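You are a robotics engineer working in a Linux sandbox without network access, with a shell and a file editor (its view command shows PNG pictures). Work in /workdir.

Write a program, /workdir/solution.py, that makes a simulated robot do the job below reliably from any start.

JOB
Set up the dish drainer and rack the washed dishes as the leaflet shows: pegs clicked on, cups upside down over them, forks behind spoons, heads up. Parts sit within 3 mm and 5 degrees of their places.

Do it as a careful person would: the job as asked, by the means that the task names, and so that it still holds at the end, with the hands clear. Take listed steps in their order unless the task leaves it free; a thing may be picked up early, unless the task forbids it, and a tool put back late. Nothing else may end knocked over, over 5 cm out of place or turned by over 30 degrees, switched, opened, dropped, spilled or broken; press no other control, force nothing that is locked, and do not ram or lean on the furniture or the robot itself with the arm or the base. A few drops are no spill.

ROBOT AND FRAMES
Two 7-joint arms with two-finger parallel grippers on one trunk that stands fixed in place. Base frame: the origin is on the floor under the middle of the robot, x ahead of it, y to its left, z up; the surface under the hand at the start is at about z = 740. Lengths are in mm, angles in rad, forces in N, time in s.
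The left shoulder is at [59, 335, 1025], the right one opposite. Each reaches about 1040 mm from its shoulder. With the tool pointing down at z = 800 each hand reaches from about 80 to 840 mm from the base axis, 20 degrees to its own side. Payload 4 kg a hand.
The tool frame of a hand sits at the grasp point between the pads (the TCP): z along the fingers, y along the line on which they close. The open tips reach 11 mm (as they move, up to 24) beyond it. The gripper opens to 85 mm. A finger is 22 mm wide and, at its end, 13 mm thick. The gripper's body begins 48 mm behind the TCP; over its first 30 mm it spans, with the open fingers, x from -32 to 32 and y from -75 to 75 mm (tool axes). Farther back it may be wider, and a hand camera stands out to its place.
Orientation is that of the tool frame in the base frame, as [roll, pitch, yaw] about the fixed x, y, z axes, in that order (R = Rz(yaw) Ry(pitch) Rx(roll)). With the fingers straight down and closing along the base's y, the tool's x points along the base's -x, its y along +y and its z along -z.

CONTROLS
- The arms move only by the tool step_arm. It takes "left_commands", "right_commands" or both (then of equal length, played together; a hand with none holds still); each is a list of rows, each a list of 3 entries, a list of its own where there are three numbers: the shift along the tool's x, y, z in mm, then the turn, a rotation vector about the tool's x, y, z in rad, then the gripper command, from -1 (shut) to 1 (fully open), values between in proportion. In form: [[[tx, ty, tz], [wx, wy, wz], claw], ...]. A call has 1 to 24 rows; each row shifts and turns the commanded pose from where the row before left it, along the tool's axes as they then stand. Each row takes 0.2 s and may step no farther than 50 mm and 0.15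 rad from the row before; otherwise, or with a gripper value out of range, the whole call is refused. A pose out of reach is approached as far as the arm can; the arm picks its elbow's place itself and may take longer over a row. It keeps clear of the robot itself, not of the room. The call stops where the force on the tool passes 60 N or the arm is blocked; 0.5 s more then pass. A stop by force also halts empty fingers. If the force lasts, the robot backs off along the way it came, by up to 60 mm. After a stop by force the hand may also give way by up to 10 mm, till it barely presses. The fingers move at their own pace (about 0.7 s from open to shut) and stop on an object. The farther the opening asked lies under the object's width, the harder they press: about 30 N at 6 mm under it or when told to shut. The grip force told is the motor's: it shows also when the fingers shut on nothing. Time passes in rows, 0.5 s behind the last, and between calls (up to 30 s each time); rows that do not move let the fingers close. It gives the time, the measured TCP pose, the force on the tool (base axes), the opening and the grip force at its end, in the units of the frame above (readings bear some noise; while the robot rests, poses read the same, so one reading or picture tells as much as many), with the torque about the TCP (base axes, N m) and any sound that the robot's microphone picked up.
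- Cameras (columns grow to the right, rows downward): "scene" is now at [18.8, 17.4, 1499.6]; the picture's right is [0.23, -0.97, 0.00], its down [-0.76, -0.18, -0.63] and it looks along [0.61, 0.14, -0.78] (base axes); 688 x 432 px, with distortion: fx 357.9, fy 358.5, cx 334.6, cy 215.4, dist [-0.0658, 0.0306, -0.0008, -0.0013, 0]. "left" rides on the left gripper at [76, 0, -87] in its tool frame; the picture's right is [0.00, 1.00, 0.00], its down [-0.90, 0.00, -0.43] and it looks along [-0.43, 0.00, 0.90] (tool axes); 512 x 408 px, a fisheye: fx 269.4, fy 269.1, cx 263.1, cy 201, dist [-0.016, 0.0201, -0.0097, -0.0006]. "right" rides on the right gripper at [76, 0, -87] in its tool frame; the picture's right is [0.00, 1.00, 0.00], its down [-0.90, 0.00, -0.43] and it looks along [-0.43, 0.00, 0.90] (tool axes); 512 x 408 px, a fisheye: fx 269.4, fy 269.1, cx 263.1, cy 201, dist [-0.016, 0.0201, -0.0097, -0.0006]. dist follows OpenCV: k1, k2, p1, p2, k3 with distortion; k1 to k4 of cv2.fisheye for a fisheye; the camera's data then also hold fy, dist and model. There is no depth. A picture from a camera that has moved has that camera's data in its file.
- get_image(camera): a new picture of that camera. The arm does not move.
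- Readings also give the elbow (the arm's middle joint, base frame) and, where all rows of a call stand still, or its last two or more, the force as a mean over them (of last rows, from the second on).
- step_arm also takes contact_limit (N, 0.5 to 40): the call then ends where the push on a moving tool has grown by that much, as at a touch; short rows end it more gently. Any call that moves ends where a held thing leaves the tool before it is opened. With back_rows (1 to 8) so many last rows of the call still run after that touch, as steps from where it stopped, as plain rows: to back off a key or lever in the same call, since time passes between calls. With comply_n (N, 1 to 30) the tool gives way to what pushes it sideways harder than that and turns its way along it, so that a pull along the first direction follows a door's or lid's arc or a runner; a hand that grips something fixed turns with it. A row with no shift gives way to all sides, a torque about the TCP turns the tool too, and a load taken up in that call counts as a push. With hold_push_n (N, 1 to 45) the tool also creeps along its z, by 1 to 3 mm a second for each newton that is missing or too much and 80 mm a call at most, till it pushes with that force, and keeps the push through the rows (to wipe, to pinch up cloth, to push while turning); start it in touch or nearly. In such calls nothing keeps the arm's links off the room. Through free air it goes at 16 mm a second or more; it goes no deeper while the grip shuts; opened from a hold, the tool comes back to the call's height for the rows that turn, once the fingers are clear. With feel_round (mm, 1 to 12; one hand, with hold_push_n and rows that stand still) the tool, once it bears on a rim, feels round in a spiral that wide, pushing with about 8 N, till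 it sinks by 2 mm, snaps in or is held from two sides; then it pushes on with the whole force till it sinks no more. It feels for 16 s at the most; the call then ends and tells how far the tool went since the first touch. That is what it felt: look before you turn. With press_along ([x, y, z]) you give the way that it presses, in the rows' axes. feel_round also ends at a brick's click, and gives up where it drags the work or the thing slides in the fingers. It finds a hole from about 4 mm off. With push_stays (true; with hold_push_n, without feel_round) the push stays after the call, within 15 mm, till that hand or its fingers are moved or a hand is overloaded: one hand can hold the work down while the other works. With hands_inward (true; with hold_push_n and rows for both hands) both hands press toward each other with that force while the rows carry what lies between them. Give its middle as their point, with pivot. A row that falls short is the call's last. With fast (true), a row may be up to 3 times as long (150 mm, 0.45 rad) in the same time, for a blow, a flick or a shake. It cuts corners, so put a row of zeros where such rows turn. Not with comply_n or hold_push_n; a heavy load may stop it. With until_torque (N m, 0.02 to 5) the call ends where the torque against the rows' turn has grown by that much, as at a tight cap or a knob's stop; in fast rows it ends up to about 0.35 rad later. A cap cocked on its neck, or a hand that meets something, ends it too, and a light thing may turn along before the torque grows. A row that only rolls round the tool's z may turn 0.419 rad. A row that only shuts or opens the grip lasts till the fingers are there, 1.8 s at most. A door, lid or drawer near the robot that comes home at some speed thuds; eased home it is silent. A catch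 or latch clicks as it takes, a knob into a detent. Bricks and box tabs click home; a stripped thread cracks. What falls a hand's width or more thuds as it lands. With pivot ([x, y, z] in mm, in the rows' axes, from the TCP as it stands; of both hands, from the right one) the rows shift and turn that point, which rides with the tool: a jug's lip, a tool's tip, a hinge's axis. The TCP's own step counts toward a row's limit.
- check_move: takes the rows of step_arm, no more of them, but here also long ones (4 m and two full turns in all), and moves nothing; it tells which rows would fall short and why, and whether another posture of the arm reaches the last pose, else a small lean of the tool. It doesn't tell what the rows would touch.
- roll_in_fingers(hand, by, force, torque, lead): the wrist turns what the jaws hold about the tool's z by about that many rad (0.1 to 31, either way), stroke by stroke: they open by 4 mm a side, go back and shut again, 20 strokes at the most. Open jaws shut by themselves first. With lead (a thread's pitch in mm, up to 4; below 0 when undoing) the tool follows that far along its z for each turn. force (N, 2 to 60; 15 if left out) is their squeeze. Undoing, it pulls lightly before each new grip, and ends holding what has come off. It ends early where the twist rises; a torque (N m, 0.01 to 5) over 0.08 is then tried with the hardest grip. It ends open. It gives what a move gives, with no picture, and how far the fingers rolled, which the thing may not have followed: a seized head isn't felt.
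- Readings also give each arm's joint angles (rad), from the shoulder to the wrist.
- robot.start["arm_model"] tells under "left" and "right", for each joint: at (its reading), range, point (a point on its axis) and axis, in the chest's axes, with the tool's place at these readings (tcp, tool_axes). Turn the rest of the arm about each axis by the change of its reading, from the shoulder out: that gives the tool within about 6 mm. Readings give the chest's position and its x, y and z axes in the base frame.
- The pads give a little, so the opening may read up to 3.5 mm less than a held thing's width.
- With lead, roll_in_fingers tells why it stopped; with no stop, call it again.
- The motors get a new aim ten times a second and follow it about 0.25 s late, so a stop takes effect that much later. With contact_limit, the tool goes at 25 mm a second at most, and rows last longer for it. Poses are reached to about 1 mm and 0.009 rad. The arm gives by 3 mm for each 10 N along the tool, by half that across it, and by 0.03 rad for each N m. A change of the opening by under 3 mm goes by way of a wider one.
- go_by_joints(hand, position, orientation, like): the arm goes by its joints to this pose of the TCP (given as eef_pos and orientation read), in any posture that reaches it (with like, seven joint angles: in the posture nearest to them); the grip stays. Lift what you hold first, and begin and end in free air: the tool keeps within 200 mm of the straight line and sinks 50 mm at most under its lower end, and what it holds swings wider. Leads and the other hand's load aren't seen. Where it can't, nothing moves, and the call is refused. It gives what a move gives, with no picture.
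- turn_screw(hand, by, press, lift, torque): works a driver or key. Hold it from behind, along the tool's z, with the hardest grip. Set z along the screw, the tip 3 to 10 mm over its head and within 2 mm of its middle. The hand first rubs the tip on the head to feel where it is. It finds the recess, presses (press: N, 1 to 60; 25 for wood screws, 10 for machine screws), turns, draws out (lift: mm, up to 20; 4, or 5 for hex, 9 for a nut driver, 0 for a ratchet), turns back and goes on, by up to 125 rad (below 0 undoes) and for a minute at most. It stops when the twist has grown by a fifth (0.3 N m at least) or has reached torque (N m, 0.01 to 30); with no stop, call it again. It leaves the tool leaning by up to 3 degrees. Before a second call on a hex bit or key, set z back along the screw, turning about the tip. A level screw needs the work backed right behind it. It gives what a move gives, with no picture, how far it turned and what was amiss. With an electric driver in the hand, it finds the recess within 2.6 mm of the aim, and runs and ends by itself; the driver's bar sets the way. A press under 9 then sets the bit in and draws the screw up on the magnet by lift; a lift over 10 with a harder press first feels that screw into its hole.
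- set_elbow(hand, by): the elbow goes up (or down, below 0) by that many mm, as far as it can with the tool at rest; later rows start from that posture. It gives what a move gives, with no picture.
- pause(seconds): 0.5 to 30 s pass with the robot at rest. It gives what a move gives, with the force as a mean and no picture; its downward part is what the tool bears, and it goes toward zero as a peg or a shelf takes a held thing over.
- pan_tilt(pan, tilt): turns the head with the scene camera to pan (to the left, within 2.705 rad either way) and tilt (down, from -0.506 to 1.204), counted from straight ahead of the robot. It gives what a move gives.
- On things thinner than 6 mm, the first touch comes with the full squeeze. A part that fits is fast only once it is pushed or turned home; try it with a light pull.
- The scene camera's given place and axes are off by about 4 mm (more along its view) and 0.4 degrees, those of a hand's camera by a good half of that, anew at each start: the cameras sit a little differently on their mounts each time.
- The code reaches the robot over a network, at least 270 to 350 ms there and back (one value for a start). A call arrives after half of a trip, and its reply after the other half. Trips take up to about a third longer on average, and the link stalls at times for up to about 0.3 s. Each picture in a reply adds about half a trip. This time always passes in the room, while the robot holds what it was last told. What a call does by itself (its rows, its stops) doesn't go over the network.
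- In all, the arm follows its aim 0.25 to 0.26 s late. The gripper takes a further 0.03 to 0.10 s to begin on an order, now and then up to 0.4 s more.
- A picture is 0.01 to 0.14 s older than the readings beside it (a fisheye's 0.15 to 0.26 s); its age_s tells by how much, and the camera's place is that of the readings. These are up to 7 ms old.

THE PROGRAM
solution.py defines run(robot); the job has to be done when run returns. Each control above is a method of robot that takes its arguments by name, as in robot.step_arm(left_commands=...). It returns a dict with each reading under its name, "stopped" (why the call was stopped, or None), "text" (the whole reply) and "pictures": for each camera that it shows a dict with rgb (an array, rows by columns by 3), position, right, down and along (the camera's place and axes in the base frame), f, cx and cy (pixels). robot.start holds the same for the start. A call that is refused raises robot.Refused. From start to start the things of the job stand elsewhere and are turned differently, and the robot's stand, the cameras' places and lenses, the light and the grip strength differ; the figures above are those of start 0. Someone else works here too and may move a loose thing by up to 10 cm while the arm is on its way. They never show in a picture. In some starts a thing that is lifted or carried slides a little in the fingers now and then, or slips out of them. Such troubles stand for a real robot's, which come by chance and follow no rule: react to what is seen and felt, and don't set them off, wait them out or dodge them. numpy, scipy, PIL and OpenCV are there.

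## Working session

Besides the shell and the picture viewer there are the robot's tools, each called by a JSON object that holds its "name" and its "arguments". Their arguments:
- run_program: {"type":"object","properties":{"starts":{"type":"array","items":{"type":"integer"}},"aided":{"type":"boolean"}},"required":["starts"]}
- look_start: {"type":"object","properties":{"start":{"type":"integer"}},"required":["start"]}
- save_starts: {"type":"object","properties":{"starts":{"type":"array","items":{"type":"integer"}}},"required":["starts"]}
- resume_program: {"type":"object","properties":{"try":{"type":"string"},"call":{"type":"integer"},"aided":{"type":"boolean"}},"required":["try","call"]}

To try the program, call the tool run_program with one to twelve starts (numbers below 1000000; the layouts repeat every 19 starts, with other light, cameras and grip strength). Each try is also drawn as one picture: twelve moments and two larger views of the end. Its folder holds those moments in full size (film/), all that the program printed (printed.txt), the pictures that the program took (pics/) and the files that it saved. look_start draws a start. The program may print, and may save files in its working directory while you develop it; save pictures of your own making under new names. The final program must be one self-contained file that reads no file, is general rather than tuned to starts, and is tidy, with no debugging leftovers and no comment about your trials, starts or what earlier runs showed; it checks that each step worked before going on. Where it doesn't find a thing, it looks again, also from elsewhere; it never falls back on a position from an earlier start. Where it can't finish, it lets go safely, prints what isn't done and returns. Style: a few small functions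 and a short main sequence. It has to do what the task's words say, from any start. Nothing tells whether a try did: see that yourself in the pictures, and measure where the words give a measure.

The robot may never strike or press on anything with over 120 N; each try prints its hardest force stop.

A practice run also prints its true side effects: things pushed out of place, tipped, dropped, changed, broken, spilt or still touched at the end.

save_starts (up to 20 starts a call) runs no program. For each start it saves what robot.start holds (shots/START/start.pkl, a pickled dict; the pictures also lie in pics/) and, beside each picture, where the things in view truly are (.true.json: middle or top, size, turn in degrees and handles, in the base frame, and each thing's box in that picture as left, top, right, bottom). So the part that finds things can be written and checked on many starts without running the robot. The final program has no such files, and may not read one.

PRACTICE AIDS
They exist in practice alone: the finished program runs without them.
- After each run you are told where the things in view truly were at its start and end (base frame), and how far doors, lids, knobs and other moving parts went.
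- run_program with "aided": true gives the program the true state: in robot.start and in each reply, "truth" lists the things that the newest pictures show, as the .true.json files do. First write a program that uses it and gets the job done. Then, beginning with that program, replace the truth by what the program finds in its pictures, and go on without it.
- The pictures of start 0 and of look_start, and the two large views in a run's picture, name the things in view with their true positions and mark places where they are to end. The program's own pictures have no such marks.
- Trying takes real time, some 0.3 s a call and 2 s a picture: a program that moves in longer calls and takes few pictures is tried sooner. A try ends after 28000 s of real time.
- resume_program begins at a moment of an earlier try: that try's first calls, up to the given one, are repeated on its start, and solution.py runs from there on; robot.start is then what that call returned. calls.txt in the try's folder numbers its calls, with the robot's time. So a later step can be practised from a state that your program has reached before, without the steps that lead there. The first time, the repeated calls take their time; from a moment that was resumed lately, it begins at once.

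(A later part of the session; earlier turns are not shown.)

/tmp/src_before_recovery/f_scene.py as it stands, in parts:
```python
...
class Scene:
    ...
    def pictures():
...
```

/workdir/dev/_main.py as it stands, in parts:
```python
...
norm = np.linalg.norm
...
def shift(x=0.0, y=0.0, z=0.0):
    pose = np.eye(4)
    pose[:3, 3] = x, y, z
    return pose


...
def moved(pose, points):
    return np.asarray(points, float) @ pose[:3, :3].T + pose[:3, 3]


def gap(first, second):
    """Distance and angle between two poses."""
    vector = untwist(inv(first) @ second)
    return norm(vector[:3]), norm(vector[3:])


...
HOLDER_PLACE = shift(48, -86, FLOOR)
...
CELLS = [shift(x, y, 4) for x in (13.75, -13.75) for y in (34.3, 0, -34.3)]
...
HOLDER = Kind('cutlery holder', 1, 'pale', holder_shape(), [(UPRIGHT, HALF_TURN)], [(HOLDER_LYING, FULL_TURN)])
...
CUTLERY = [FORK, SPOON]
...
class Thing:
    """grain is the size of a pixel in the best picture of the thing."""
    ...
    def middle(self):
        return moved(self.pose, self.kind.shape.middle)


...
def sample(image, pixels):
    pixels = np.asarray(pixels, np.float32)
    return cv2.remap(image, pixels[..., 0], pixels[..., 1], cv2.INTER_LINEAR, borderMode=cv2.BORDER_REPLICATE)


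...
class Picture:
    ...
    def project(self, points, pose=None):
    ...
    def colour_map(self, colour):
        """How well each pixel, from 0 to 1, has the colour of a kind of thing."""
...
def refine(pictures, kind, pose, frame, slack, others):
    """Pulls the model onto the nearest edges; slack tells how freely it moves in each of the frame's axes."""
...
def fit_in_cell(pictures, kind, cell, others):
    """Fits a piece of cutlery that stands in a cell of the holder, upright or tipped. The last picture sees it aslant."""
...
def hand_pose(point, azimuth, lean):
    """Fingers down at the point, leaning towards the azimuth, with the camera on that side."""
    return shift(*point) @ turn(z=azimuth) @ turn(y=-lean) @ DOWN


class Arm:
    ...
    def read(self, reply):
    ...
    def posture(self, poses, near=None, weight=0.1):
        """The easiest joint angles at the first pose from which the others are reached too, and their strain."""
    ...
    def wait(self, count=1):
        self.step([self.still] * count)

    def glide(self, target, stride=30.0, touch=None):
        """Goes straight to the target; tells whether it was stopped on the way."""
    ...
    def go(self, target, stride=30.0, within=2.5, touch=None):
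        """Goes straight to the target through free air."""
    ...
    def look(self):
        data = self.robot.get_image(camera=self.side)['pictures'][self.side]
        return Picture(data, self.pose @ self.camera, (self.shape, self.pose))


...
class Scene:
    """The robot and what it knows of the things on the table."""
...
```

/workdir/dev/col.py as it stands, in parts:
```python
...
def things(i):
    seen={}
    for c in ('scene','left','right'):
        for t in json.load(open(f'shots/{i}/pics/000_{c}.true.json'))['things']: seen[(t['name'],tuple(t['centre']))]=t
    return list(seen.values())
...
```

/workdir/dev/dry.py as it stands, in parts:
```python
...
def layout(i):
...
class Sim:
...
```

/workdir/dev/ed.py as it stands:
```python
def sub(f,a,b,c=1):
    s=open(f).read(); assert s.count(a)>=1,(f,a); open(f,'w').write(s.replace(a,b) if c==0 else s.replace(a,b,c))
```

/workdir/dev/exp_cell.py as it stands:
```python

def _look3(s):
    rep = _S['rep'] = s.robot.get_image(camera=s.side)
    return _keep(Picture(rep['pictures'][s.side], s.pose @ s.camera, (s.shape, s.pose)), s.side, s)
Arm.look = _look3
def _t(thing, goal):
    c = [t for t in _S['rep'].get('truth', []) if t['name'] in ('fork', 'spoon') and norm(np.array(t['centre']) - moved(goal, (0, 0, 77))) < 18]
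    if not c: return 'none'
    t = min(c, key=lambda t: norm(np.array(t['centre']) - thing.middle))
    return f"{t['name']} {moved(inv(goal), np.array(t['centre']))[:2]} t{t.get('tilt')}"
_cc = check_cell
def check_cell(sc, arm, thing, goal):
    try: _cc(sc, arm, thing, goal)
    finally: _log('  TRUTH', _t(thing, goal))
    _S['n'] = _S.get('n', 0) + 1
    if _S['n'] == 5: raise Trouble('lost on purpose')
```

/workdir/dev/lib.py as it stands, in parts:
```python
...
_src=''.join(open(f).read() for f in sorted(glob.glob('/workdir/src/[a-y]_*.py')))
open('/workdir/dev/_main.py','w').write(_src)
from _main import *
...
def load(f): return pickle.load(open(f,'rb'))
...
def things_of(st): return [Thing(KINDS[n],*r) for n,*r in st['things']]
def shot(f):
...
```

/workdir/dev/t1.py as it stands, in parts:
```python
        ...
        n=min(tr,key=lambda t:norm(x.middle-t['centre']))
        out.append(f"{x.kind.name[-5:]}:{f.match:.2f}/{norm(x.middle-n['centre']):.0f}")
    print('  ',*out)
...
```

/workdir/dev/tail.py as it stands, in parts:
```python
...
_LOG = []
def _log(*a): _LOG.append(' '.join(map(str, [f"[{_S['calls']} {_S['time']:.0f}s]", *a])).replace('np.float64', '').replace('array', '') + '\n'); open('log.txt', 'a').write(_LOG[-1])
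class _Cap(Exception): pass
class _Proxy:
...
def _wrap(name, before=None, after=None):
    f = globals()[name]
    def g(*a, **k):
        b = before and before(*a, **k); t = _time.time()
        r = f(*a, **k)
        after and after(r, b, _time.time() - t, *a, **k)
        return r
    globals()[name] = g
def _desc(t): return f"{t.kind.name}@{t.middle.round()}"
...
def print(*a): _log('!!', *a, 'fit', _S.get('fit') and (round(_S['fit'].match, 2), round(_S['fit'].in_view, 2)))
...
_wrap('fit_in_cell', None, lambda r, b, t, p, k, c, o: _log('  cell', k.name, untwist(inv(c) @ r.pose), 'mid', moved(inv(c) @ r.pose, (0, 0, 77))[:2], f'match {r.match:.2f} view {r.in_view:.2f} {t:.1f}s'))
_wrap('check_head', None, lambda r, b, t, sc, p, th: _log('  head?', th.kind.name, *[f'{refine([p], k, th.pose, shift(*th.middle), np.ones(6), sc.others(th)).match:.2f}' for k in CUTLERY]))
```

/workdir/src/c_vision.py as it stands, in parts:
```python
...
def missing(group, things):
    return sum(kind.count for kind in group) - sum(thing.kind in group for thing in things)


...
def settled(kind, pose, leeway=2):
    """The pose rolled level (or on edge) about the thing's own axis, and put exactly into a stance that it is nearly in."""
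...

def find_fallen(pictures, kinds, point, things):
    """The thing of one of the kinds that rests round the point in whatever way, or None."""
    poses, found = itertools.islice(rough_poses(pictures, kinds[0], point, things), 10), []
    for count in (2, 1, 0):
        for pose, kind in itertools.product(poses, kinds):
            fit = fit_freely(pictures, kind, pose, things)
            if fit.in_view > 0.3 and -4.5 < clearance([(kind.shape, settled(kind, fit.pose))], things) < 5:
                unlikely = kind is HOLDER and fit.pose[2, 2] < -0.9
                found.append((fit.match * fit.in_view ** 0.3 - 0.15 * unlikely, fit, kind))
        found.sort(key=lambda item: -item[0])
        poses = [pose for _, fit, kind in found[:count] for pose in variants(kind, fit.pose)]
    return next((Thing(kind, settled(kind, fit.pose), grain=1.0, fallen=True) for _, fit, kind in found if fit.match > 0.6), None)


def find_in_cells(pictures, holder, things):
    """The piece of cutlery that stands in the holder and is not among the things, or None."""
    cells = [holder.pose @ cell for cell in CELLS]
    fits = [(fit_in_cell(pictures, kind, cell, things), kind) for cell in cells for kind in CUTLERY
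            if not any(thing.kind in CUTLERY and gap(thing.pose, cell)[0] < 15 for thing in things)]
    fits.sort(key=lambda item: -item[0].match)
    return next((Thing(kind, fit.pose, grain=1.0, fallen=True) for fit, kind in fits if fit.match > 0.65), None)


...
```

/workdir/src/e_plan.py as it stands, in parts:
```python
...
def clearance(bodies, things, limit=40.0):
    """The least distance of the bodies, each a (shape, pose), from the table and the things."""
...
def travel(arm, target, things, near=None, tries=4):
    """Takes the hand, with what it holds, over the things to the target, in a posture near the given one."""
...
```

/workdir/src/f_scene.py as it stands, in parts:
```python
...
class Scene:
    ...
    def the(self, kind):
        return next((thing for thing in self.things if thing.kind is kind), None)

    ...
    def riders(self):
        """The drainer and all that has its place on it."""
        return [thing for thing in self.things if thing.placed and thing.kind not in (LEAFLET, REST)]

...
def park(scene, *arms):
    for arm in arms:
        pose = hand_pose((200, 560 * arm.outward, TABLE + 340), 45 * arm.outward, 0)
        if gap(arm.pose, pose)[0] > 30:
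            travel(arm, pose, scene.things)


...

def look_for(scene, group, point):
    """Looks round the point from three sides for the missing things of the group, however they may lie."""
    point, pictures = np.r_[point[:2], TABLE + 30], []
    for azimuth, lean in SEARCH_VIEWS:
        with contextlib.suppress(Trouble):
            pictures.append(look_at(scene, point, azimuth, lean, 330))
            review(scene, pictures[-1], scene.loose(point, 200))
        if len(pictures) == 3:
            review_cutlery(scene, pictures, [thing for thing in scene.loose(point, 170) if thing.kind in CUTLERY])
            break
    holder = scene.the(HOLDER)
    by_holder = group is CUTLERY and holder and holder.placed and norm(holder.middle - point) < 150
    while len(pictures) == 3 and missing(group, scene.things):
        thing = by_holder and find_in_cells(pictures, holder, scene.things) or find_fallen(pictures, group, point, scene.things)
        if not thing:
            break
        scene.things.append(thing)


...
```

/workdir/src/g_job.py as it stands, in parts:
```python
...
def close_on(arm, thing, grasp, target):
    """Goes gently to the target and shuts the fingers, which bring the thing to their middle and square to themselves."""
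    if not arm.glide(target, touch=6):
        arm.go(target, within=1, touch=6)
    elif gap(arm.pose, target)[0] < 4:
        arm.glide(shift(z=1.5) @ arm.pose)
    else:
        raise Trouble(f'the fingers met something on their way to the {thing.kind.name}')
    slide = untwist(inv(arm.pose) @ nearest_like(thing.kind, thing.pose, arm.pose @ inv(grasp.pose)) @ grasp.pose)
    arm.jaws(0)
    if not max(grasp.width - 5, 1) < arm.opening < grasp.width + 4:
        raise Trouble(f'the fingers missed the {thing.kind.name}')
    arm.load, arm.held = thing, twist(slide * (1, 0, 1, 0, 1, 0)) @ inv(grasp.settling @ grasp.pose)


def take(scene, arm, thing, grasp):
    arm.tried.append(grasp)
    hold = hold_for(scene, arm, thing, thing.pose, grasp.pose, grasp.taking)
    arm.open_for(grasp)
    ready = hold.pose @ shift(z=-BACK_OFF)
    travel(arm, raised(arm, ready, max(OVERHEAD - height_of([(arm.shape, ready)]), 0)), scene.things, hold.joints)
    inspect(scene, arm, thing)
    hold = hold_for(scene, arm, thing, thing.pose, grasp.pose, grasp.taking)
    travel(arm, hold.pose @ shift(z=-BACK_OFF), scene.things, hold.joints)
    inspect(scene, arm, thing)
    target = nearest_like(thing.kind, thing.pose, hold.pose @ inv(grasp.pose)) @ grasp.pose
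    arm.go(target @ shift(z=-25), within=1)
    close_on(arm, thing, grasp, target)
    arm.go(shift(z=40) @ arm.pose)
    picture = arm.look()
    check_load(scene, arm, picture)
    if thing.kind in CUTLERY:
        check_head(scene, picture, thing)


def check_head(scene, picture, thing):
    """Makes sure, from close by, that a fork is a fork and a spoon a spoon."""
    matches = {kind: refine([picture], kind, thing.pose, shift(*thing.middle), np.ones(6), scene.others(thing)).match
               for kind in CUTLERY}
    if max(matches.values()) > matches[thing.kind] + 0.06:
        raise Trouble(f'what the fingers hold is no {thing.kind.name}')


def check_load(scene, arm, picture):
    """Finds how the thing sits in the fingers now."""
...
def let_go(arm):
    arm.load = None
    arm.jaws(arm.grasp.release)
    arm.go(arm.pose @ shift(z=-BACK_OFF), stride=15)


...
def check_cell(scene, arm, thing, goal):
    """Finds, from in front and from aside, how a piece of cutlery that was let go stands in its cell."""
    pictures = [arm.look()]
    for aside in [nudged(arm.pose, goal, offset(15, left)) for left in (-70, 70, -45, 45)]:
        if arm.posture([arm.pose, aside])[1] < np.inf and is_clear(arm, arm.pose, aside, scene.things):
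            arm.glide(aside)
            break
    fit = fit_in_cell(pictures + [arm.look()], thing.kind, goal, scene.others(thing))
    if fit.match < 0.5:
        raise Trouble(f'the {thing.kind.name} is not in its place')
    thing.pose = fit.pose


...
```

```bash
cd /workdir; cat > /tmp/t23.py <<'EOF'
import sys,re; sys.path.insert(0,'/workdir/dev')
from lib import *
# ghost statistics of find_in_cells on close pairs
for run in ('040_start45','040_start39','040_start29','040_start23'):
    F=sorted(glob.glob(f'runs/{run}/p0*.pkl')); cs=[int(l[1:].split()[0]) for l in open(f'runs/{run}/log.txt') if 'TRUTH' in l]
    for c in cs[::2][:4]:
        i=F.index(f'runs/{run}/p{c:04d}.pkl'); P=[shot(F[i-1]),shot(F[i])]; T=P[1].things; H=[t for t in T if t.kind is HOLDER][0]
        t=min([t for t in T if t.kind in CUTLERY and t.pose[2,2]>.9 and not t.placed],key=lambda t:norm(t.middle-H.middle))
        cells=[H.pose@x for x in CELLS]; k=min(range(6),key=lambda j:gap(cells[j],t.pose)[0]); o=[x for x in T if x is not t]
        true=[fit_in_cell(P,kind,cells[k],o) for kind in CUTLERY]; t.pose=true[CUTLERY.index(t.kind)].pose
        free=[x for x in cells if not any(y.kind in CUTLERY and gap(y.pose,x)[0]<15 for y in T)]
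        print(run[-7:],c,t.kind.name,'true',[f'{f.match:.2f}' for f in true],'ghosts',[f'{max(fit_in_cell(P,kind,x,T).match for kind in CUTLERY):.2f}' for x in free],flush=True)
EOF
cat > /tmp/t24.py <<'EOF'
import sys,re; sys.path.insert(0,'/workdir/dev')
from lib import *
for f in sorted(glob.glob('runs/03[1-4]*/ff*.pkl')+glob.glob('runs/040*/ff*.pkl')):
    d=load(f)
    if d['kind']!='fork': continue
    run=f.split('/')[1]; c=int(f.split('ff')[-1][:4]); T=things_of(d['state'])
    later=[g for g in sorted(glob.glob(f'runs/{run}/ff{c:04d}_*.pkl')) if g>f]+[g for g in sorted(glob.glob(f'runs/{run}/p0*.pkl')) if int(g[-8:-4])>c][:1]
    if not later: continue
    new=[t for t in things_of(load(later[0])['state']) if t.kind in CUTLERY and t.fallen and not any(np.allclose(t.pose,o.pose) for o in T)][:1]
    if not new: continue
    t=new[0]
    if run<'040' and abs(t.pose[2,0])>.9 and np.random.rand()<.6: continue
    try: P=[shot(f'runs/{run}/p{k:04d}.pkl') for k in d['calls']]
    except FileNotFoundError: continue
    m=lambda z:refine(P,t.kind,t.pose@shift(z=z),t.pose@shift(z=77),np.array([1,1,.01,1,1,1]),T)
    a=m(0); S=[m(z).match for z in (-25,25)]
    pts=moved(t.pose,[(0,0,z) for z in range(8,90,4)])
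    light=[np.median(sample(p.light,p.project(pts)[None])) for p in P]; pale=[np.mean(sample(p.colour_map('pale'),p.project(pts)[None])) for p in P]
    print(run,c,t.kind.name[0],t.middle.round().astype(int),'edge' if abs(t.pose[2,1])>.7 else 'flat',f'{a.match:.2f} v{a.in_view:.2f} slid {a.match-S[0]:.2f} {a.match-S[1]:.2f} light',np.round(light,1),'pale',np.round(pale,1),flush=True)
EOF
(timeout 500 python /tmp/t23.py > /tmp/o23.txt 2>&1 & timeout 500 python /tmp/t24.py > /tmp/o24.txt 2>&1; wait); cat /tmp/o23.txt /tmp/o24.txt; cat runs/03[0-4]*/log.txt runs/02[4-9]*/log.txt | grep closed | awk '{k=$6; d=$4-$6; if(!(k in lo)||d<lo[k])lo[k]=d; if(!(k in hi)||d>hi[k])hi[k]=d; n[k]++} END{for(k in n) print k,n[k],lo[k],hi[k]}'
```

```text
start45 99 fork true ['0.69', '0.62'] ghosts ['0.26', '0.20', '0.32', '0.39', '0.25']
start45 143 fork true ['0.81', '0.51'] ghosts ['0.38', '0.40', '0.38', '0.53']
start45 205 spoon true ['0.46', '0.63'] ghosts ['0.34', '0.47']
start45 282 spoon true ['0.46', '0.64'] ghosts []
start39 97 fork true ['0.72', '0.59'] ghosts ['0.36', '0.33', '0.61', '0.42', '0.27']
start39 143 fork true ['0.65', '0.57'] ghosts ['0.29', '0.46', '0.47', '0.50']
start39 188 fork true ['0.68', '0.56'] ghosts ['0.38', '0.45', '0.37']
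start29 98 fork true ['0.75', '0.58'] ghosts ['0.26', '0.25', '0.32', '0.33', '0.26']
start29 140 fork true ['0.74', '0.53'] ghosts ['0.37', '0.38', '0.37', '0.49']
start29 204 spoon true ['0.56', '0.76'] ghosts ['0.38', '0.40']
start29 263 spoon true ['0.49', '0.64'] ghosts ['0.38', '0.36']
start23 97 fork true ['0.73', '0.54'] ghosts ['0.26', '0.21', '0.50', '0.36', '0.23']
start23 142 fork true ['0.70', '0.50'] ghosts ['0.26', '0.34', '0.34', '0.31']
start23 171 fork true ['0.73', '0.56'] ghosts ['0.37', '0.33', '0.33', '0.40']
start23 402 spoon true ['0.55', '0.68'] ghosts ['0.25', '0.37', '0.23']
031_start12 582 s [ 431 -360  754] flat 0.79 v0.96 slid 0.33 0.29 light [1.7 1.8 1.7] pale [1. 1. 1.]
031_start15 374 f [ 435 -268  757] flat 0.59 v0.94 slid 0.11 0.17 light [1.4 1.7 1.7] pale [1. 1. 1.]
031_start15 436 s [ 405 -371  754] flat 0.78 v0.97 slid 0.33 0.30 light [1.7 1.7 1.7] pale [1. 1. 1.]
032_start20 484 f [ 390 -248  761] edge 0.76 v0.97 slid 0.22 0.17 light [1.7 1.6 1.7] pale [1. 1. 1.]
032_start26 559 f [ 346 -414  758] flat 0.82 v0.96 slid 0.35 0.31 light [1.9 1.9 1.8] pale [1. 1. 1.]
032_start26 619 s [ 349 -254  754] flat 0.81 v0.97 slid 0.34 0.33 light [1.8 1.8 1.8] pale [1. 1. 1.]
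033_start27 120 f [ 543 -381  758] flat 0.82 v0.96 slid 0.34 0.32 light [1.8 1.8 1.8] pale [1. 1. 1.]
033_start27 147 s [ 544 -263  758] flat 0.83 v0.95 slid 0.34 0.33 light [1.8 1.8 1.8] pale [1. 1. 1.]
033_start31 95 f [ 416 -397  758] flat 0.80 v0.98 slid 0.32 0.26 light [1.7 1.9 1.9] pale [1. 1. 1.]
033_start31 161 f [ 472 -176  744] flat 0.82 v0.96 slid 0.35 0.27 light [1.7 2.  1.9] pale [1. 1. 1.]
033_start31 281 s [ 411 -419  756] flat 0.78 v0.95 slid 0.33 0.27 light [1.7 1.9 1.8] pale [1. 1. 1.]
033_start31 287 f [ 472 -177  744] flat 0.81 v0.93 slid 0.33 0.25 light [1.9 1.9 1.9] pale [1. 1. 1.]
033_start32 152 s [ 439 -270  758] flat 0.75 v0.95 slid 0.25 0.23 light [1.8 1.8 1.9] pale [1. 1. 1.]
033_start32 167 s [ 439 -270  758] flat 0.68 v0.97 slid 0.28 0.24 light [1.8 1.9 1.8] pale [1. 1. 1.]
033_start32 195 f [ 470 -177  744] flat 0.80 v1.00 slid 0.35 0.29 light [1.8 1.8 1.8] pale [1. 1. 1.]
033_start32 195 s [ 434 -241  758] flat 0.75 v0.97 slid 0.29 0.25 light [1.7 1.8 1.8] pale [1. 1. 1.]
033_start32 270 s [ 453 -420  756] flat 0.76 v0.96 slid 0.33 0.28 light [1.7 1.9 1.8] pale [1. 1. 1.]
033_start32 270 s [ 434 -240  758] flat 0.75 v0.68 slid 0.31 0.31 light [1.9 1.8 0.4] pale [1.  1.  0.5]
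033_start32 361 s [ 433 -197  758] flat 0.75 v0.98 slid 0.31 0.28 light [1.8 1.8 1.9] pale [1. 1. 1.]
033_start36 199 f [ 376 -129  758] flat 0.84 v0.90 slid 0.32 0.28 light [2.1 1.8 1.9] pale [1. 1. 1.]
033_start36 285 f [ 376 -316  758] flat 0.86 v0.65 slid 0.32 0.29 light [1.4 1.9 1.9] pale [0.8 1.  0.9]
033_start36 361 s [ 365 -193  759] flat 0.79 v0.92 slid 0.30 0.25 light [1.9 2.  1.9] pale [1. 1. 1.]
033_start36 379 s [ 365 -193  758] flat 0.79 v0.90 slid 0.30 0.25 light [1.9 2.  1.9] pale [1. 1. 1.]
033_start36 447 s [ 365 -193  759] flat 0.78 v0.92 slid 0.29 0.26 light [1.9 2.  1.9] pale [1. 1. 1.]
033_start36 465 s [ 365 -193  759] flat 0.78 v0.92 slid 0.29 0.25 light [1.9 2.  1.9] pale [1. 1. 1.]
033_start36 498 s [ 365 -193  759] flat 0.80 v0.92 slid 0.31 0.28 light [1.9 2.  1.9] pale [1. 1. 1.]
040_start23 183 s [786 108 749] edge 0.49 v0.86 slid 0.06 0.03 light [1.2 1.5 1.1] pale [1. 1. 1.]
040_start23 217 f [ 446 -282  758] flat 0.84 v0.95 slid 0.34 0.31 light [1.8 1.8 1.8] pale [1. 1. 1.]
040_start23 228 s [699 113 755] edge 0.78 v0.88 slid 0.02 0.06 light [0.5 0.9 0.5] pale [0. 0. 0.]
040_start23 267 s [702 159 757] edge 0.69 v0.96 slid 0.01 0.01 light [0.7 0.8 0.7] pale [0.1 0.  0. ]
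040_start23 267 s [600 -26 754] edge 0.91 v0.52 slid 0.01 0.04 light [0.5 0.8 0.7] pale [0.  0.6 0. ]
040_start23 267 s [598 299 754] edge 0.60 v0.65 slid 0.02 0.00 light [0.7 0.8 0.7] pale [0.  0.  0.1]
040_start23 267 f [697  83 748] edge 0.80 v0.46 slid 0.03 -0.01 light [0.7 0.9 0.5] pale [0.2 0.  0. ]
040_start23 293 s [705 203 756] edge 0.75 v0.89 slid 0.04 0.05 light [0.7 0.8 0.7] pale [0.1 0.  0.6]
040_start23 293 s [697  89 756] edge 0.71 v0.85 slid 0.01 -0.02 light [0.7 0.9 0.5] pale [0.3 0.  0.2]
040_start23 299 f [485  68 756] flat 0.61 v0.54 slid -0.05 0.02 light [0.7 0.6 0.6] pale [0.  0.  0.2]
040_start23 299 s [781  68 760] edge 0.54 v0.41 slid 0.03 0.05 light [0.3 0.9 1.5] pale [0.3 0.1 1. ]
040_start23 315 s [485  87 753] edge 0.82 v0.77 slid 0.02 0.03 light [0.6 0.8 0.6] pale [0. 0. 0.]
040_start23 315 f [495 240 752] edge 0.75 v0.60 slid 0.01 0.09 light [0.6 0.9 0.6] pale [0. 0. 0.]
040_start23 327 s [483  70 752] edge 0.81 v0.77 slid -0.04 0.06 light [0.6 0.8 0.6] pale [0. 0. 0.]
040_start23 351 s [ 439 -239  756] flat 0.81 v0.95 slid 0.31 0.30 light [1.8 1.8 1.8] pale [1. 1. 1.]
040_start29 218 s [ 630 -151  756] edge 0.87 v0.91 slid 0.12 0.02 light [0.7 0.4 0.8] pale [0.  0.2 0. ]
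040_start29 349 s [ 505 -334  758] flat 0.80 v0.95 slid 0.30 0.28 light [1.9 2.  1.9] pale [1. 1. 1.]
040_start29 380 s [ 505 -334  758] flat 0.78 v1.00 slid 0.31 0.28 light [1.9 2.  1.9] pale [1. 1. 1.]
040_start29 424 f [742 -73 744] flat 0.63 v0.36 slid 0.42 0.26 light [1.4 1.7 1.7] pale [1. 1. 1.]
040_start29 519 s [749 -77 749] flat 0.87 v0.26 slid 0.35 0.40 light [1.5 1.5 1.9] pale [1. 1. 1.]
040_start39 208 s [761 -79 751] edge 0.40 v0.95 slid 0.04 0.04 light [1.6 1.2 1.6] pale [1. 1. 1.]
040_start39 214 s [ 416 -373  758] flat 0.83 v0.93 slid 0.34 0.27 light [1.6 1.7 1.7] pale [1. 1. 1.]
040_start39 214 s [ 390 -250  758] flat 0.82 v0.95 slid 0.33 0.30 light [1.9 1.8 1.8] pale [1. 1. 1.]
040_start39 214 s [ 382 -209  758] flat 0.83 v0.96 slid 0.37 0.35 light [1.9 1.7 1.9] pale [1. 1. 1.]
040_start39 226 s [ 390 -250  758] flat 0.82 v0.98 slid 0.33 0.30 light [1.7 1.9 1.9] pale [1. 1. 1.]
040_start39 226 s [ 382 -209  758] flat 0.77 v1.00 slid 0.29 0.29 light [1.9 1.8 1.9] pale [1. 1. 1.]
040_start39 226 s [ 416 -374  758] flat 0.82 v0.85 slid 0.32 0.30 light [1.7 1.5 1.6] pale [1. 1. 1.]
040_start39 226 f [488  29 759] edge 0.70 v0.68 slid 0.01 -0.01 light [1.1 0.9 0.9] pale [0.  0.3 0. ]
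040_start39 248 f [489  53 755] edge 0.70 v0.84 slid -0.00 0.04 light [0.6 0.8 0.6] pale [0. 0. 0.]
040_start39 248 s [570 -80 756] edge 0.73 v0.81 slid 0.01 0.07 light [0.5 0.5 0.5] pale [0.2 0.  0. ]
040_start39 248 s [485 139 753] edge 0.77 v0.76 slid -0.01 -0.01 light [0.6 0.8 0.6] pale [0.  0.5 0. ]
040_start39 248 f [611 238 760] edge 0.58 v0.80 slid 0.08 0.08 light [0.7 0.6 0.6] pale [0.  0.1 0. ]
040_start39 273 s [698 167 752] edge 0.76 v0.54 slid -0.05 0.08 light [0.7 0.7 0.8] pale [0.2 0.  0. ]
040_start39 295 f [610 239 759] edge 0.57 v0.80 slid 0.12 0.06 light [0.7 0.6 0.6] pale [0.  0.1 0. ]
040_start39 295 s [572 -80 756] edge 0.73 v0.86 slid 0.16 0.03 light [0.6 0.6 0.7] pale [0. 0. 0.]
040_start39 310 s [485 158 754] edge 0.66 v0.96 slid -0.00 0.02 light [0.7 0.9 0.7] pale [0.  0.5 0. ]
040_start39 330 s [489  15 754] edge 0.80 v0.82 slid -0.01 0.06 light [0.6 0.8 0.6] pale [0. 0. 0.]
040_start39 330 s [487 122 755] edge 0.76 v0.88 slid -0.01 0.07 light [0.6 0.8 0.6] pale [0. 0. 0.]
040_start39 351 s [807  -6 820] flat 0.60 v0.77 slid 0.10 0.12 light [0.5 0.8 0.7] pale [0.7 0.7 0.7]
040_start39 364 f [485 157 753] edge 0.75 v0.82 slid 0.22 -0.01 light [0.6 0.8 0.6] pale [0.  0.2 0. ]
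040_start39 364 s [489   9 753] edge 0.75 v0.87 slid -0.02 0.06 light [0.6 0.8 0.6] pale [0. 0. 0.]
040_start39 379 f [485 141 753] edge 0.77 v0.80 slid 0.10 -0.02 light [0.6 0.8 0.6] pale [0.  0.3 0. ]
040_start39 388 s [764 -95 741] flat 0.60 v0.96 slid 0.03 0.07 light [1.7 1.2 1. ] pale [1. 1. 1.]
040_start39 421 s [454 160 753] edge 0.86 v0.68 slid -0.01 0.16 light [0.6 0.8 0.6] pale [0. 0. 0.]
040_start39 429 s [762 -83 750] edge 0.48 v1.00 slid 0.01 0.07 light [1.5 1.3 1.6] pale [1. 1. 1.]
040_start39 445 s [455 150 753] edge 0.84 v0.79 slid 0.14 0.04 light [0.6 0.7 0.6] pale [0. 0. 0.]
11.4 121 0.2 0.9
14.5 98 -0.7 0.7
4 54 1.4 2.9
38 7 0.2 1
51 59 -0.8 1.5
57 27 -1.3 0.6
58 26 -0.3 3
69 29 0.6 1.3
78 1 0 0
```

```bash
cd /workdir; cat > /tmp/e3.py <<'EOF'
import sys,re; sys.path.insert(0,'/workdir/dev')
from ed import sub
sub('src/f_scene.py','''    holder = scene.the(HOLDER)
    by_holder = group is CUTLERY and holder and holder.placed and norm(holder.middle - point) < 150
    while len(pictures) == 3 and missing(group, scene.things):
        thing = by_holder and find_in_cells(pictures, holder, scene.things) or find_fallen(pictures, group, point, scene.things)
        if not thing:
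            break
        scene.things.append(thing)
''','''    while len(pictures) == 3 and missing(group, scene.things) and (thing := find_fallen(pictures, group, point, scene.things)):
        scene.things.append(thing)
    holder = scene.the(HOLDER)
    if group is CUTLERY and missing(group, scene.things) and holder in scene.riders() and norm(holder.middle - point) < 150:
        look_in_holder(scene, holder)
''')
sub('src/f_scene.py','''def look_for(scene''','''def look_in_holder(scene, holder):
    """Looks from in front for missing cutlery that stands in the holder."""
    (other, arm), pictures = scene.arms, []
    park(scene, other)
    for left in (15, -55):
        for lean in (55, 35):
            with contextlib.suppress(Trouble):
                travel(arm, holder.pose @ hand_pose((-70, left, 135), 0, lean), scene.things)
                pictures.append(arm.look())
                break
    while pictures and missing(CUTLERY, scene.things) and (thing := find_in_cells(pictures, holder, scene.things)):
        scene.things.append(thing)


def look_for(scene''')
sub('src/c_vision.py','for fit, kind in fits if fit.match > 0.65), None)','for fit, kind in fits if fit.match > 0.55), None)')
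sub('src/c_vision.py','''def find_fallen(''','''def has_bright_handle(pictures, pose):
    handle = moved(pose, np.outer(range(8, 90, 4), (0, 0, 1)))
    return np.median([sample(picture.light, picture.project(handle)[None]) for picture in pictures]) > 1.1


def has_ends(pictures, thing, others):
    """Tells a piece of cutlery from a long edge, which fits as well further along."""
    frame, slack = thing.pose @ shift(z=77), np.array([1, 1, 0, 1, 1, 1])
    here, *along = (refine(pictures, thing.kind, thing.pose @ shift(z=z), frame, slack, others).match for z in (0, -25, 25))
    return here > max(along) + 0.09


def find_fallen(''')
sub('src/c_vision.py','''            if fit.in_view > 0.3 and -4.5 < clearance([(kind.shape, settled(kind, fit.pose))], things) < 5:
''','''            rests = -4.5 < clearance([(kind.shape, settled(kind, fit.pose))], things) < 5
            if fit.in_view > 0.3 and rests and (kind not in CUTLERY or has_bright_handle(pictures, fit.pose)):
''')
sub('src/c_vision.py','''    return next((Thing(kind, settled(kind, fit.pose), grain=1.0, fallen=True) for _, fit, kind in found if fit.match > 0.6), None)
''','''    likely = (Thing(kind, settled(kind, fit.pose), grain=1.0, fallen=True) for _, fit, kind in found if fit.match > 0.6)
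    return next((thing for thing in likely if thing.kind not in CUTLERY or has_ends(pictures, thing, things)), None)
''')
sub('src/g_job.py','max(grasp.width - 5, 1) < arm.opening','max(grasp.width - 3, 1) < arm.opening')
sub('src/g_job.py','''    arm.go(shift(z=40) @ arm.pose)
    picture = arm.look()
    check_load(scene, arm, picture)
    if thing.kind in CUTLERY:
        check_head(scene, picture, thing)
''','''    lift(scene, arm)


def lift(scene, arm):
    """Lifts what the fingers have shut on. If it is not what or how it should be, it is put back."""
    start = arm.pose
    arm.go(shift(z=40) @ start)
    try:
        picture = arm.look()
        check_load(scene, arm, picture)
        if arm.load.kind in CUTLERY:
            check_head(scene, picture, arm.load)
    except Trouble:
        if arm.opening > 1.5:
            arm.glide(start, touch=4)
            let_go(arm)
        raise
''')
sub('src/g_job.py','''    """Finds, from in front and from aside, how a piece of cutlery that was let go stands in its cell."""
''','''    """Finds, from in front and from aside, how a piece of cutlery stands in its cell once it has stopped rocking."""
    arm.wait(20)
''')
EOF
python /tmp/e3.py; grep -n "lift" src/g_job.py src/e_plan.py | grep -v "^.*#" | head -20
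cat > /tmp/t25.py <<'EOF'
import sys,re; sys.path.insert(0,'/workdir/dev')
from lib import *
for f in sys.argv[1:]:
  for f in sorted(glob.glob(f'runs/{f}*.pkl'))[:1]:
    d=load(f); run=f.split('/')[1]; T=things_of(d['state']); P=[shot(f'runs/{run}/p{k:04d}.pkl') for k in d['calls']]; t0=time.time()
    t=find_fallen(P,CUTLERY,d['point'],T); print(f,t and (t.kind.name,t.middle.round(),t.pose[2,:3].round(1)),f'{time.time()-t0:.0f}s',flush=True)
EOF
(python /tmp/t25.py 040_start23/ff0183 040_start23/ff0228 040_start29/ff0218 040_start39/ff0201 040_start39/ff0208 040_start39/ff0351 040_start39/ff0388 > /tmp/o1.txt 2>&1 & python /tmp/t25.py 031_start15/ff0374 032_start20/ff0484 033_start32/ff0167 033_start31/ff0161 040_start29/ff0424 040_start29/ff0519 033_start36/ff0285 > /tmp/o2.txt 2>&1; wait); cat /tmp/o1.txt /tmp/o2.txt
```

```text
src/g_job.py:45:def hold_for(scene, arm, thing, pose, grip, hand, extra=(), lift=70.0):
src/g_job.py:46:    hold = best_hold(arm, thing.kind, pose, grip, hand, scene.others(thing) + list(extra), lift)
src/g_job.py:91:    lift(scene, arm)
src/g_job.py:94:def lift(scene, arm):
src/g_job.py:210:    give = hold_for(scene, giver, thing, stop, inv(giver.held), giver.grasp.leaving, lift=0)
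src/g_job.py:214:    hold = hold_for(scene, taker, thing, thing.pose, grasp.pose, grasp.taking, [hand], lift=0)
src/e_plan.py:193:def best_hold(arm, kind, pose, grip, hand, things, lift=70.0, least=0.5):
src/e_plan.py:201:            path = [tool, tool @ shift(z=-BACK_OFF), raised(arm, tool, lift)]
runs/040_start23/ff0183_22.pkl None 25s
runs/040_start23/ff0228_22.pkl None 7s
runs/040_start29/ff0218_22.pkl None 7s
runs/040_start39/ff0201_22.pkl None 21s
runs/040_start39/ff0208_19.pkl None 27s
runs/040_start39/ff0351_21.pkl None 6s
runs/040_start39/ff0388_22.pkl None 15s
runs/031_start15/ff0374_22.pkl ('fork', array([ 435., -270.,  755.]), array([-0. ,  1. , -0.1])) 17s
runs/032_start20/ff0484_20.pkl ('fork', array([ 429., -214.,  751.]), array([-1. ,  0. , -0.1])) 13s
runs/033_start32/ff0167_21.pkl ('fork', array([ 455., -382.,  758.]), array([-1.,  0.,  0.])) 13s
runs/033_start31/ff0161_22.pkl ('fork', array([ 472., -176.,  744.]), array([-1.,  0.,  0.])) 15s
runs/040_start29/ff0424_18.pkl ('fork', array([742., -73., 744.]), array([-1.,  0.,  0.])) 16s
runs/040_start29/ff0519_18.pkl ('spoon', array([749., -77., 749.]), array([-1. ,  0. ,  0.1])) 15s
runs/033_start36/ff0285_19.pkl ('spoon', array([ 366., -211.,  758.]), array([-1.,  0.,  0.])) 12s
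```

```bash
cd /workdir; sed -i 's/^    lift(scene, arm)$/    lift_off(scene, arm)/; s/^def lift(scene, arm):/def lift_off(scene, arm):/' src/g_job.py; cat > /tmp/t26.py <<'EOF'
import sys; sys.path.insert(0,'/workdir/dev')
from dry import *
for i in range(19):
    sim=Sim(i); sc=sim.sc=Scene(sim); T=layout(i); D=T[0]; H=D.pose@HOLDER_PLACE; arm=sc.arms[1]
    print(i,D.middle[:2].round(),[round(float(arm.posture([H@hand_pose((-70,l,135),0,lean)],weight=0)[1]),1) for l in (15,-55) for lean in (55,35)],end=' | ')
EOF
python /tmp/t26.py | sed 's/np.float64//g'; sed -i "s/if _S\['n'\] == 5/if _S['n'] == 6/" dev/exp_cell.py; python - <<'EOF'
import re
s=open('/workdir/dev/tail.py').read()
s=s.replace("_wrap('check_head', None,","_wrap('find_in_cells', None, lambda r, b, t, *a: _log('INCELL', r and _desc(r), f'{t:.0f}s'))\n_wrap('check_head', None,")
open('/workdir/dev/tail.py','w').write(s)
EOF
python dev/build.py --caps 700,2900 --exp dev/exp_cell.py
```

```text
0 [737. 195.] [0.7, 0.5, 0.5, 0.4] | 1 [594.  82.] [1.3, 0.6, 1.2, 0.4] | 2 [536. 111.] [1.6, 0.9, 2.0, 0.8] | 3 [592. 142.] [1.2, 0.8, 1.3, 0.6] | 4 [594. 137.] [1.2, 0.8, 1.4, 0.6] | 5 [539. 124.] [1.6, 0.9, 1.8, 0.7] | 6 [682. -32.] [0.5, 0.1, 0.5, 0.1] | 7 [491.  30.] [2.8, 0.8, 4.5, 0.9] | 8 [734.  60.] [0.4, 0.2, 0.3, 0.0] | 9 [630.  52.] [1.1, 0.4, 1.0, 0.2] | 10 [654.   9.] [0.8, 0.2, 0.7, 0.1] | 11 [661.  14.] [0.9, 0.3, 0.9, 0.1] | 12 [577.  18.] [1.3, 0.4, 1.6, 0.1] | 13 [596.  81.] [1.3, 0.6, 1.4, 0.4] | 14 [679.  91.] [0.7, 0.4, 0.6, 0.1] | 15 [554.  28.] [1.7, 0.5, 2.4, 0.3] | 16 [727.  26.] [0.3, 0.0, 0.3, 0.1] | 17 [546.  85.] [1.6, 0.7, 1.9, 0.5] | 18 [653.  26.] [0.7, 0.2, 0.5, 0.1] | 
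```

{"name": "run_program", "arguments": {"starts": [42,46,48,49], "aided": true}}

```text
start 42: the program ran to its end; ended at 2701 s after 1008 calls; force stops 0; side effects: none; picture: runs/041_start42/film.png
truly, at the start (base frame, mm): dish drainer middle [594.0, 137.0, 752.0], turned -94.0 degrees; plate rack middle [407.0, 210.0, 778.0], turned -93.0 degrees; small plate middle [445.0, 413.0, 752.0], turned -92.0 degrees; small plate middle [469.0, 605.0, 752.0], turned -145.0 degrees; small plate middle [654.0, 410.0, 752.0], turned 115.0 degrees; small plate middle [655.0, 596.0, 752.0], turned -89.0 degrees; juice cup middle [545.0, -84.0, 776.0], turned -95.0 degrees; juice cup middle [583.0, -215.0, 776.0], turned -92.0 degrees; juice cup middle [588.0, -325.0, 776.0], turned -87.0 degrees; juice cup middle [692.0, -259.0, 776.0], turned -99.0 degrees; cutlery holder middle [666.0, -112.0, 779.0], turned -26.0 degrees; fork middle [428.0, -156.0, 758.0], turned 98.0 degrees; fork middle [445.0, -281.0, 758.0], turned 98.0 degrees; fork middle [450.0, -322.0, 758.0], turned 98.0 degrees; spoon middle [433.0, -197.0, 758.0], turned 98.0 degrees; spoon middle [439.0, -239.0, 758.0], turned 98.0 degrees
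truly, at the end (base frame, mm): dish drainer middle [589.0, 135.0, 752.0], turned -94.0 degrees; plate rack middle [643.0, 204.0, 786.0], turned 86.0 degrees; small plate middle [639.0, 157.0, 820.0], turned -12.0 degrees; small plate middle [642.0, 189.0, 820.0], turned 176.0 degrees; small plate middle [647.0, 253.0, 820.0], turned 17.0 degrees; small plate middle [644.0, 221.0, 821.0], turned 178.0 degrees; juice cup middle [527.0, 178.0, 784.0], turned 86.0 degrees; juice cup middle [521.0, 99.0, 784.0], turned -81.0 degrees; juice cup middle [532.0, 258.0, 784.0], turned -22.0 degrees; juice cup middle [515.0, 19.0, 784.0], turned 2.0 degrees; cutlery holder middle [630.0, 45.0, 787.0], turned 86.0 degrees; fork middle [646.0, 79.0, 829.0], turned 86.0 degrees; fork middle [642.0, 11.0, 829.0], turned 86.0 degrees; fork middle [643.0, 44.0, 829.0], turned 86.0 degrees; spoon middle [618.0, 81.0, 830.0], turned 86.0 degrees; spoon middle [614.0, 47.0, 830.0], turned 86.0 degrees
[851 2332s] !! FAILED _Cap()
[1006 2701s] FINISHED

start 46: the program ran to its end; ended at 2089 s after 926 calls; force stops 0; side effects: none; picture: runs/041_start46/film.png
truly, at the start (base frame, mm): dish drainer middle [734.0, 60.0, 752.0], turned -90.0 degrees; plate rack middle [525.0, 178.0, 778.0], turned -69.0 degrees; small plate middle [545.0, 350.0, 752.0], turned -99.0 degrees; small plate middle [533.0, 520.0, 752.0], turned -85.0 degrees; small plate middle [751.0, 341.0, 752.0], turned -3.0 degrees; small plate middle [754.0, 565.0, 752.0], turned -27.0 degrees; juice cup middle [767.0, -195.0, 776.0], turned -84.0 degrees; juice cup middle [698.0, -276.0, 776.0], turned -82.0 degrees; juice cup middle [686.0, -381.0, 776.0], turned -77.0 degrees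; juice cup middle [775.0, -325.0, 776.0], turned -90.0 degrees; cutlery holder middle [922.0, -281.0, 779.0], turned -99.0 degrees; fork middle [555.0, -193.0, 758.0], turned 87.0 degrees; fork middle [548.0, -319.0, 758.0], turned 87.0 degrees; fork middle [545.0, -361.0, 758.0], turned 87.0 degrees; spoon middle [552.0, -235.0, 758.0], turned 87.0 degrees; spoon middle [550.0, -277.0, 758.0], turned 87.0 degrees
truly, at the end (base frame, mm): dish drainer middle [731.0, 68.0, 752.0], turned -90.0 degrees; plate rack middle [779.0, 140.0, 786.0], turned -90.0 degrees; small plate middle [778.0, 125.0, 820.0], turned 175.0 degrees; small plate middle [778.0, 93.0, 820.0], turned 178.0 degrees; small plate middle [779.0, 189.0, 820.0], turned -1.0 degrees; small plate middle [779.0, 157.0, 820.0], turned -180.0 degrees; juice cup middle [667.0, 187.0, 784.0], turned 98.0 degrees; juice cup middle [665.0, 28.0, 784.0], turned 67.0 degrees; juice cup middle [666.0, 108.0, 784.0], turned -13.0 degrees; juice cup middle [665.0, -52.0, 784.0], turned -91.0 degrees; cutlery holder middle [779.0, -20.0, 787.0], turned -90.0 degrees; fork middle [792.0, -19.0, 829.0], turned 90.0 degrees; fork middle [793.0, 16.0, 829.0], turned 92.0 degrees; fork middle [792.0, -54.0, 829.0], turned 90.0 degrees; spoon middle [767.0, 16.0, 830.0], turned 90.0 degrees; spoon middle [763.0, -19.0, 830.0], turned 89.0 degrees
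[925 2089s] FINISHED

start 48: the program ran to its end; ended at 2386 s after 965 calls; force stops 0; side effects: none; picture: runs/041_start48/film.png
truly, at the start (base frame, mm): dish drainer middle [654.0, 9.0, 752.0], turned -92.0 degrees; plate rack middle [449.0, 114.0, 778.0], turned -89.0 degrees; small plate middle [543.0, 353.0, 752.0], turned 9.0 degrees; small plate middle [556.0, 510.0, 752.0], turned -3.0 degrees; small plate middle [782.0, 310.0, 752.0], turned 151.0 degrees; small plate middle [731.0, 516.0, 752.0], turned -91.0 degrees; juice cup middle [685.0, -218.0, 776.0], turned -100.0 degrees; juice cup middle [641.0, -316.0, 776.0], turned -107.0 degrees; juice cup middle [633.0, -428.0, 776.0], turned -84.0 degrees; juice cup middle [726.0, -413.0, 776.0], turned -75.0 degrees; cutlery holder middle [929.0, -369.0, 779.0], turned 94.0 degrees; fork middle [511.0, -251.0, 758.0], turned 85.0 degrees; fork middle [501.0, -376.0, 758.0], turned 85.0 degrees; fork middle [498.0, -418.0, 758.0], turned 85.0 degrees; spoon middle [508.0, -293.0, 758.0], turned 85.0 degrees; spoon middle [505.0, -334.0, 758.0], turned 85.0 degrees
truly, at the end (base frame, mm): dish drainer middle [655.0, 9.0, 752.0], turned -92.0 degrees; plate rack middle [704.0, 81.0, 786.0], turned 88.0 degrees; small plate middle [705.0, 130.0, 820.0], turned -180.0 degrees; small plate middle [704.0, 98.0, 820.0], turned 179.0 degrees; small plate middle [702.0, 34.0, 820.0], turned 0.0 degrees; small plate middle [704.0, 66.0, 820.0], turned 175.0 degrees; juice cup middle [593.0, 131.0, 784.0], turned -10.0 degrees; juice cup middle [588.0, -110.0, 784.0], turned -2.0 degrees; juice cup middle [590.0, 51.0, 784.0], turned 37.0 degrees; juice cup middle [588.0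, -29.0, 784.0], turned 57.0 degrees; cutlery holder middle [701.0, -78.0, 787.0], turned 89.0 degrees; fork middle [715.0, -111.0, 829.0], turned 91.0 degrees; fork middle [717.0, -45.0, 829.0], turned 89.0 degrees; fork middle [715.0, -78.0, 829.0], turned 90.0 degrees; spoon middle [685.0, -111.0, 830.0], turned 91.0 degrees; spoon middle [687.0, -44.0, 830.0], turned 89.0 degrees
[962 2386s] FINISHED

start 49: the program ran to its end; ended at 1887 s after 776 calls; force stops 0; side effects: none; picture: runs/041_start49/film.png
truly, at the start (base frame, mm): dish drainer middle [661.0, 14.0, 752.0], turned -99.0 degrees; plate rack middle [455.0, 120.0, 778.0], turned -90.0 degrees; small plate middle [473.0, 308.0, 752.0], turned -84.0 degrees; small plate middle [529.0, 526.0, 752.0], turned 166.0 degrees; small plate middle [733.0, 281.0, 752.0], turned -91.0 degrees; small plate middle [727.0, 490.0, 752.0], turned -132.0 degrees; juice cup middle [707.0, -223.0, 776.0], turned -68.0 degrees; juice cup middle [645.0, -315.0, 776.0], turned -92.0 degrees; juice cup middle [638.0, -410.0, 776.0], turned -87.0 degrees; juice cup middle [788.0, -397.0, 776.0], turned -100.0 degrees; cutlery holder middle [864.0, -280.0, 779.0], turned 88.0 degrees; fork middle [480.0, -228.0, 758.0], turned 95.0 degrees; fork middle [491.0, -353.0, 758.0], turned 95.0 degrees; fork middle [495.0, -395.0, 758.0], turned 95.0 degrees; spoon middle [484.0, -269.0, 758.0], turned 95.0 degrees; spoon middle [488.0, -311.0, 758.0], turned 95.0 degrees
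truly, at the end (base frame, mm): dish drainer middle [661.0, 14.0, 752.0], turned -99.0 degrees; plate rack middle [720.0, 79.0, 786.0], turned -99.0 degrees; small plate middle [727.0, 128.0, 820.0], turned -13.0 degrees; small plate middle [722.0, 96.0, 821.0], turned -9.0 degrees; small plate middle [712.0, 33.0, 820.0], turned 173.0 degrees; small plate middle [717.0, 64.0, 820.0], turned 161.0 degrees; juice cup middle [616.0, 143.0, 784.0], turned -31.0 degrees; juice cup middle [578.0, -93.0, 784.0], turned 3.0 degrees; juice cup middle [603.0, 65.0, 784.0], turned 32.0 degrees; juice cup middle [591.0, -14.0, 784.0], turned 14.0 degrees; cutlery holder middle [695.0, -78.0, 787.0], turned 80.0 degrees; fork middle [712.0, -47.0, 829.0], turned 80.0 degrees; fork middle [709.0, -81.0, 829.0], turned 80.0 degrees; fork middle [703.0, -115.0, 829.0], turned 80.0 degrees; spoon middle [681.0, -76.0, 830.0], turned 80.0 degrees; spoon middle [685.0, -42.0, 830.0], turned 80.0 degrees
[773 1886s] FINISHED
```

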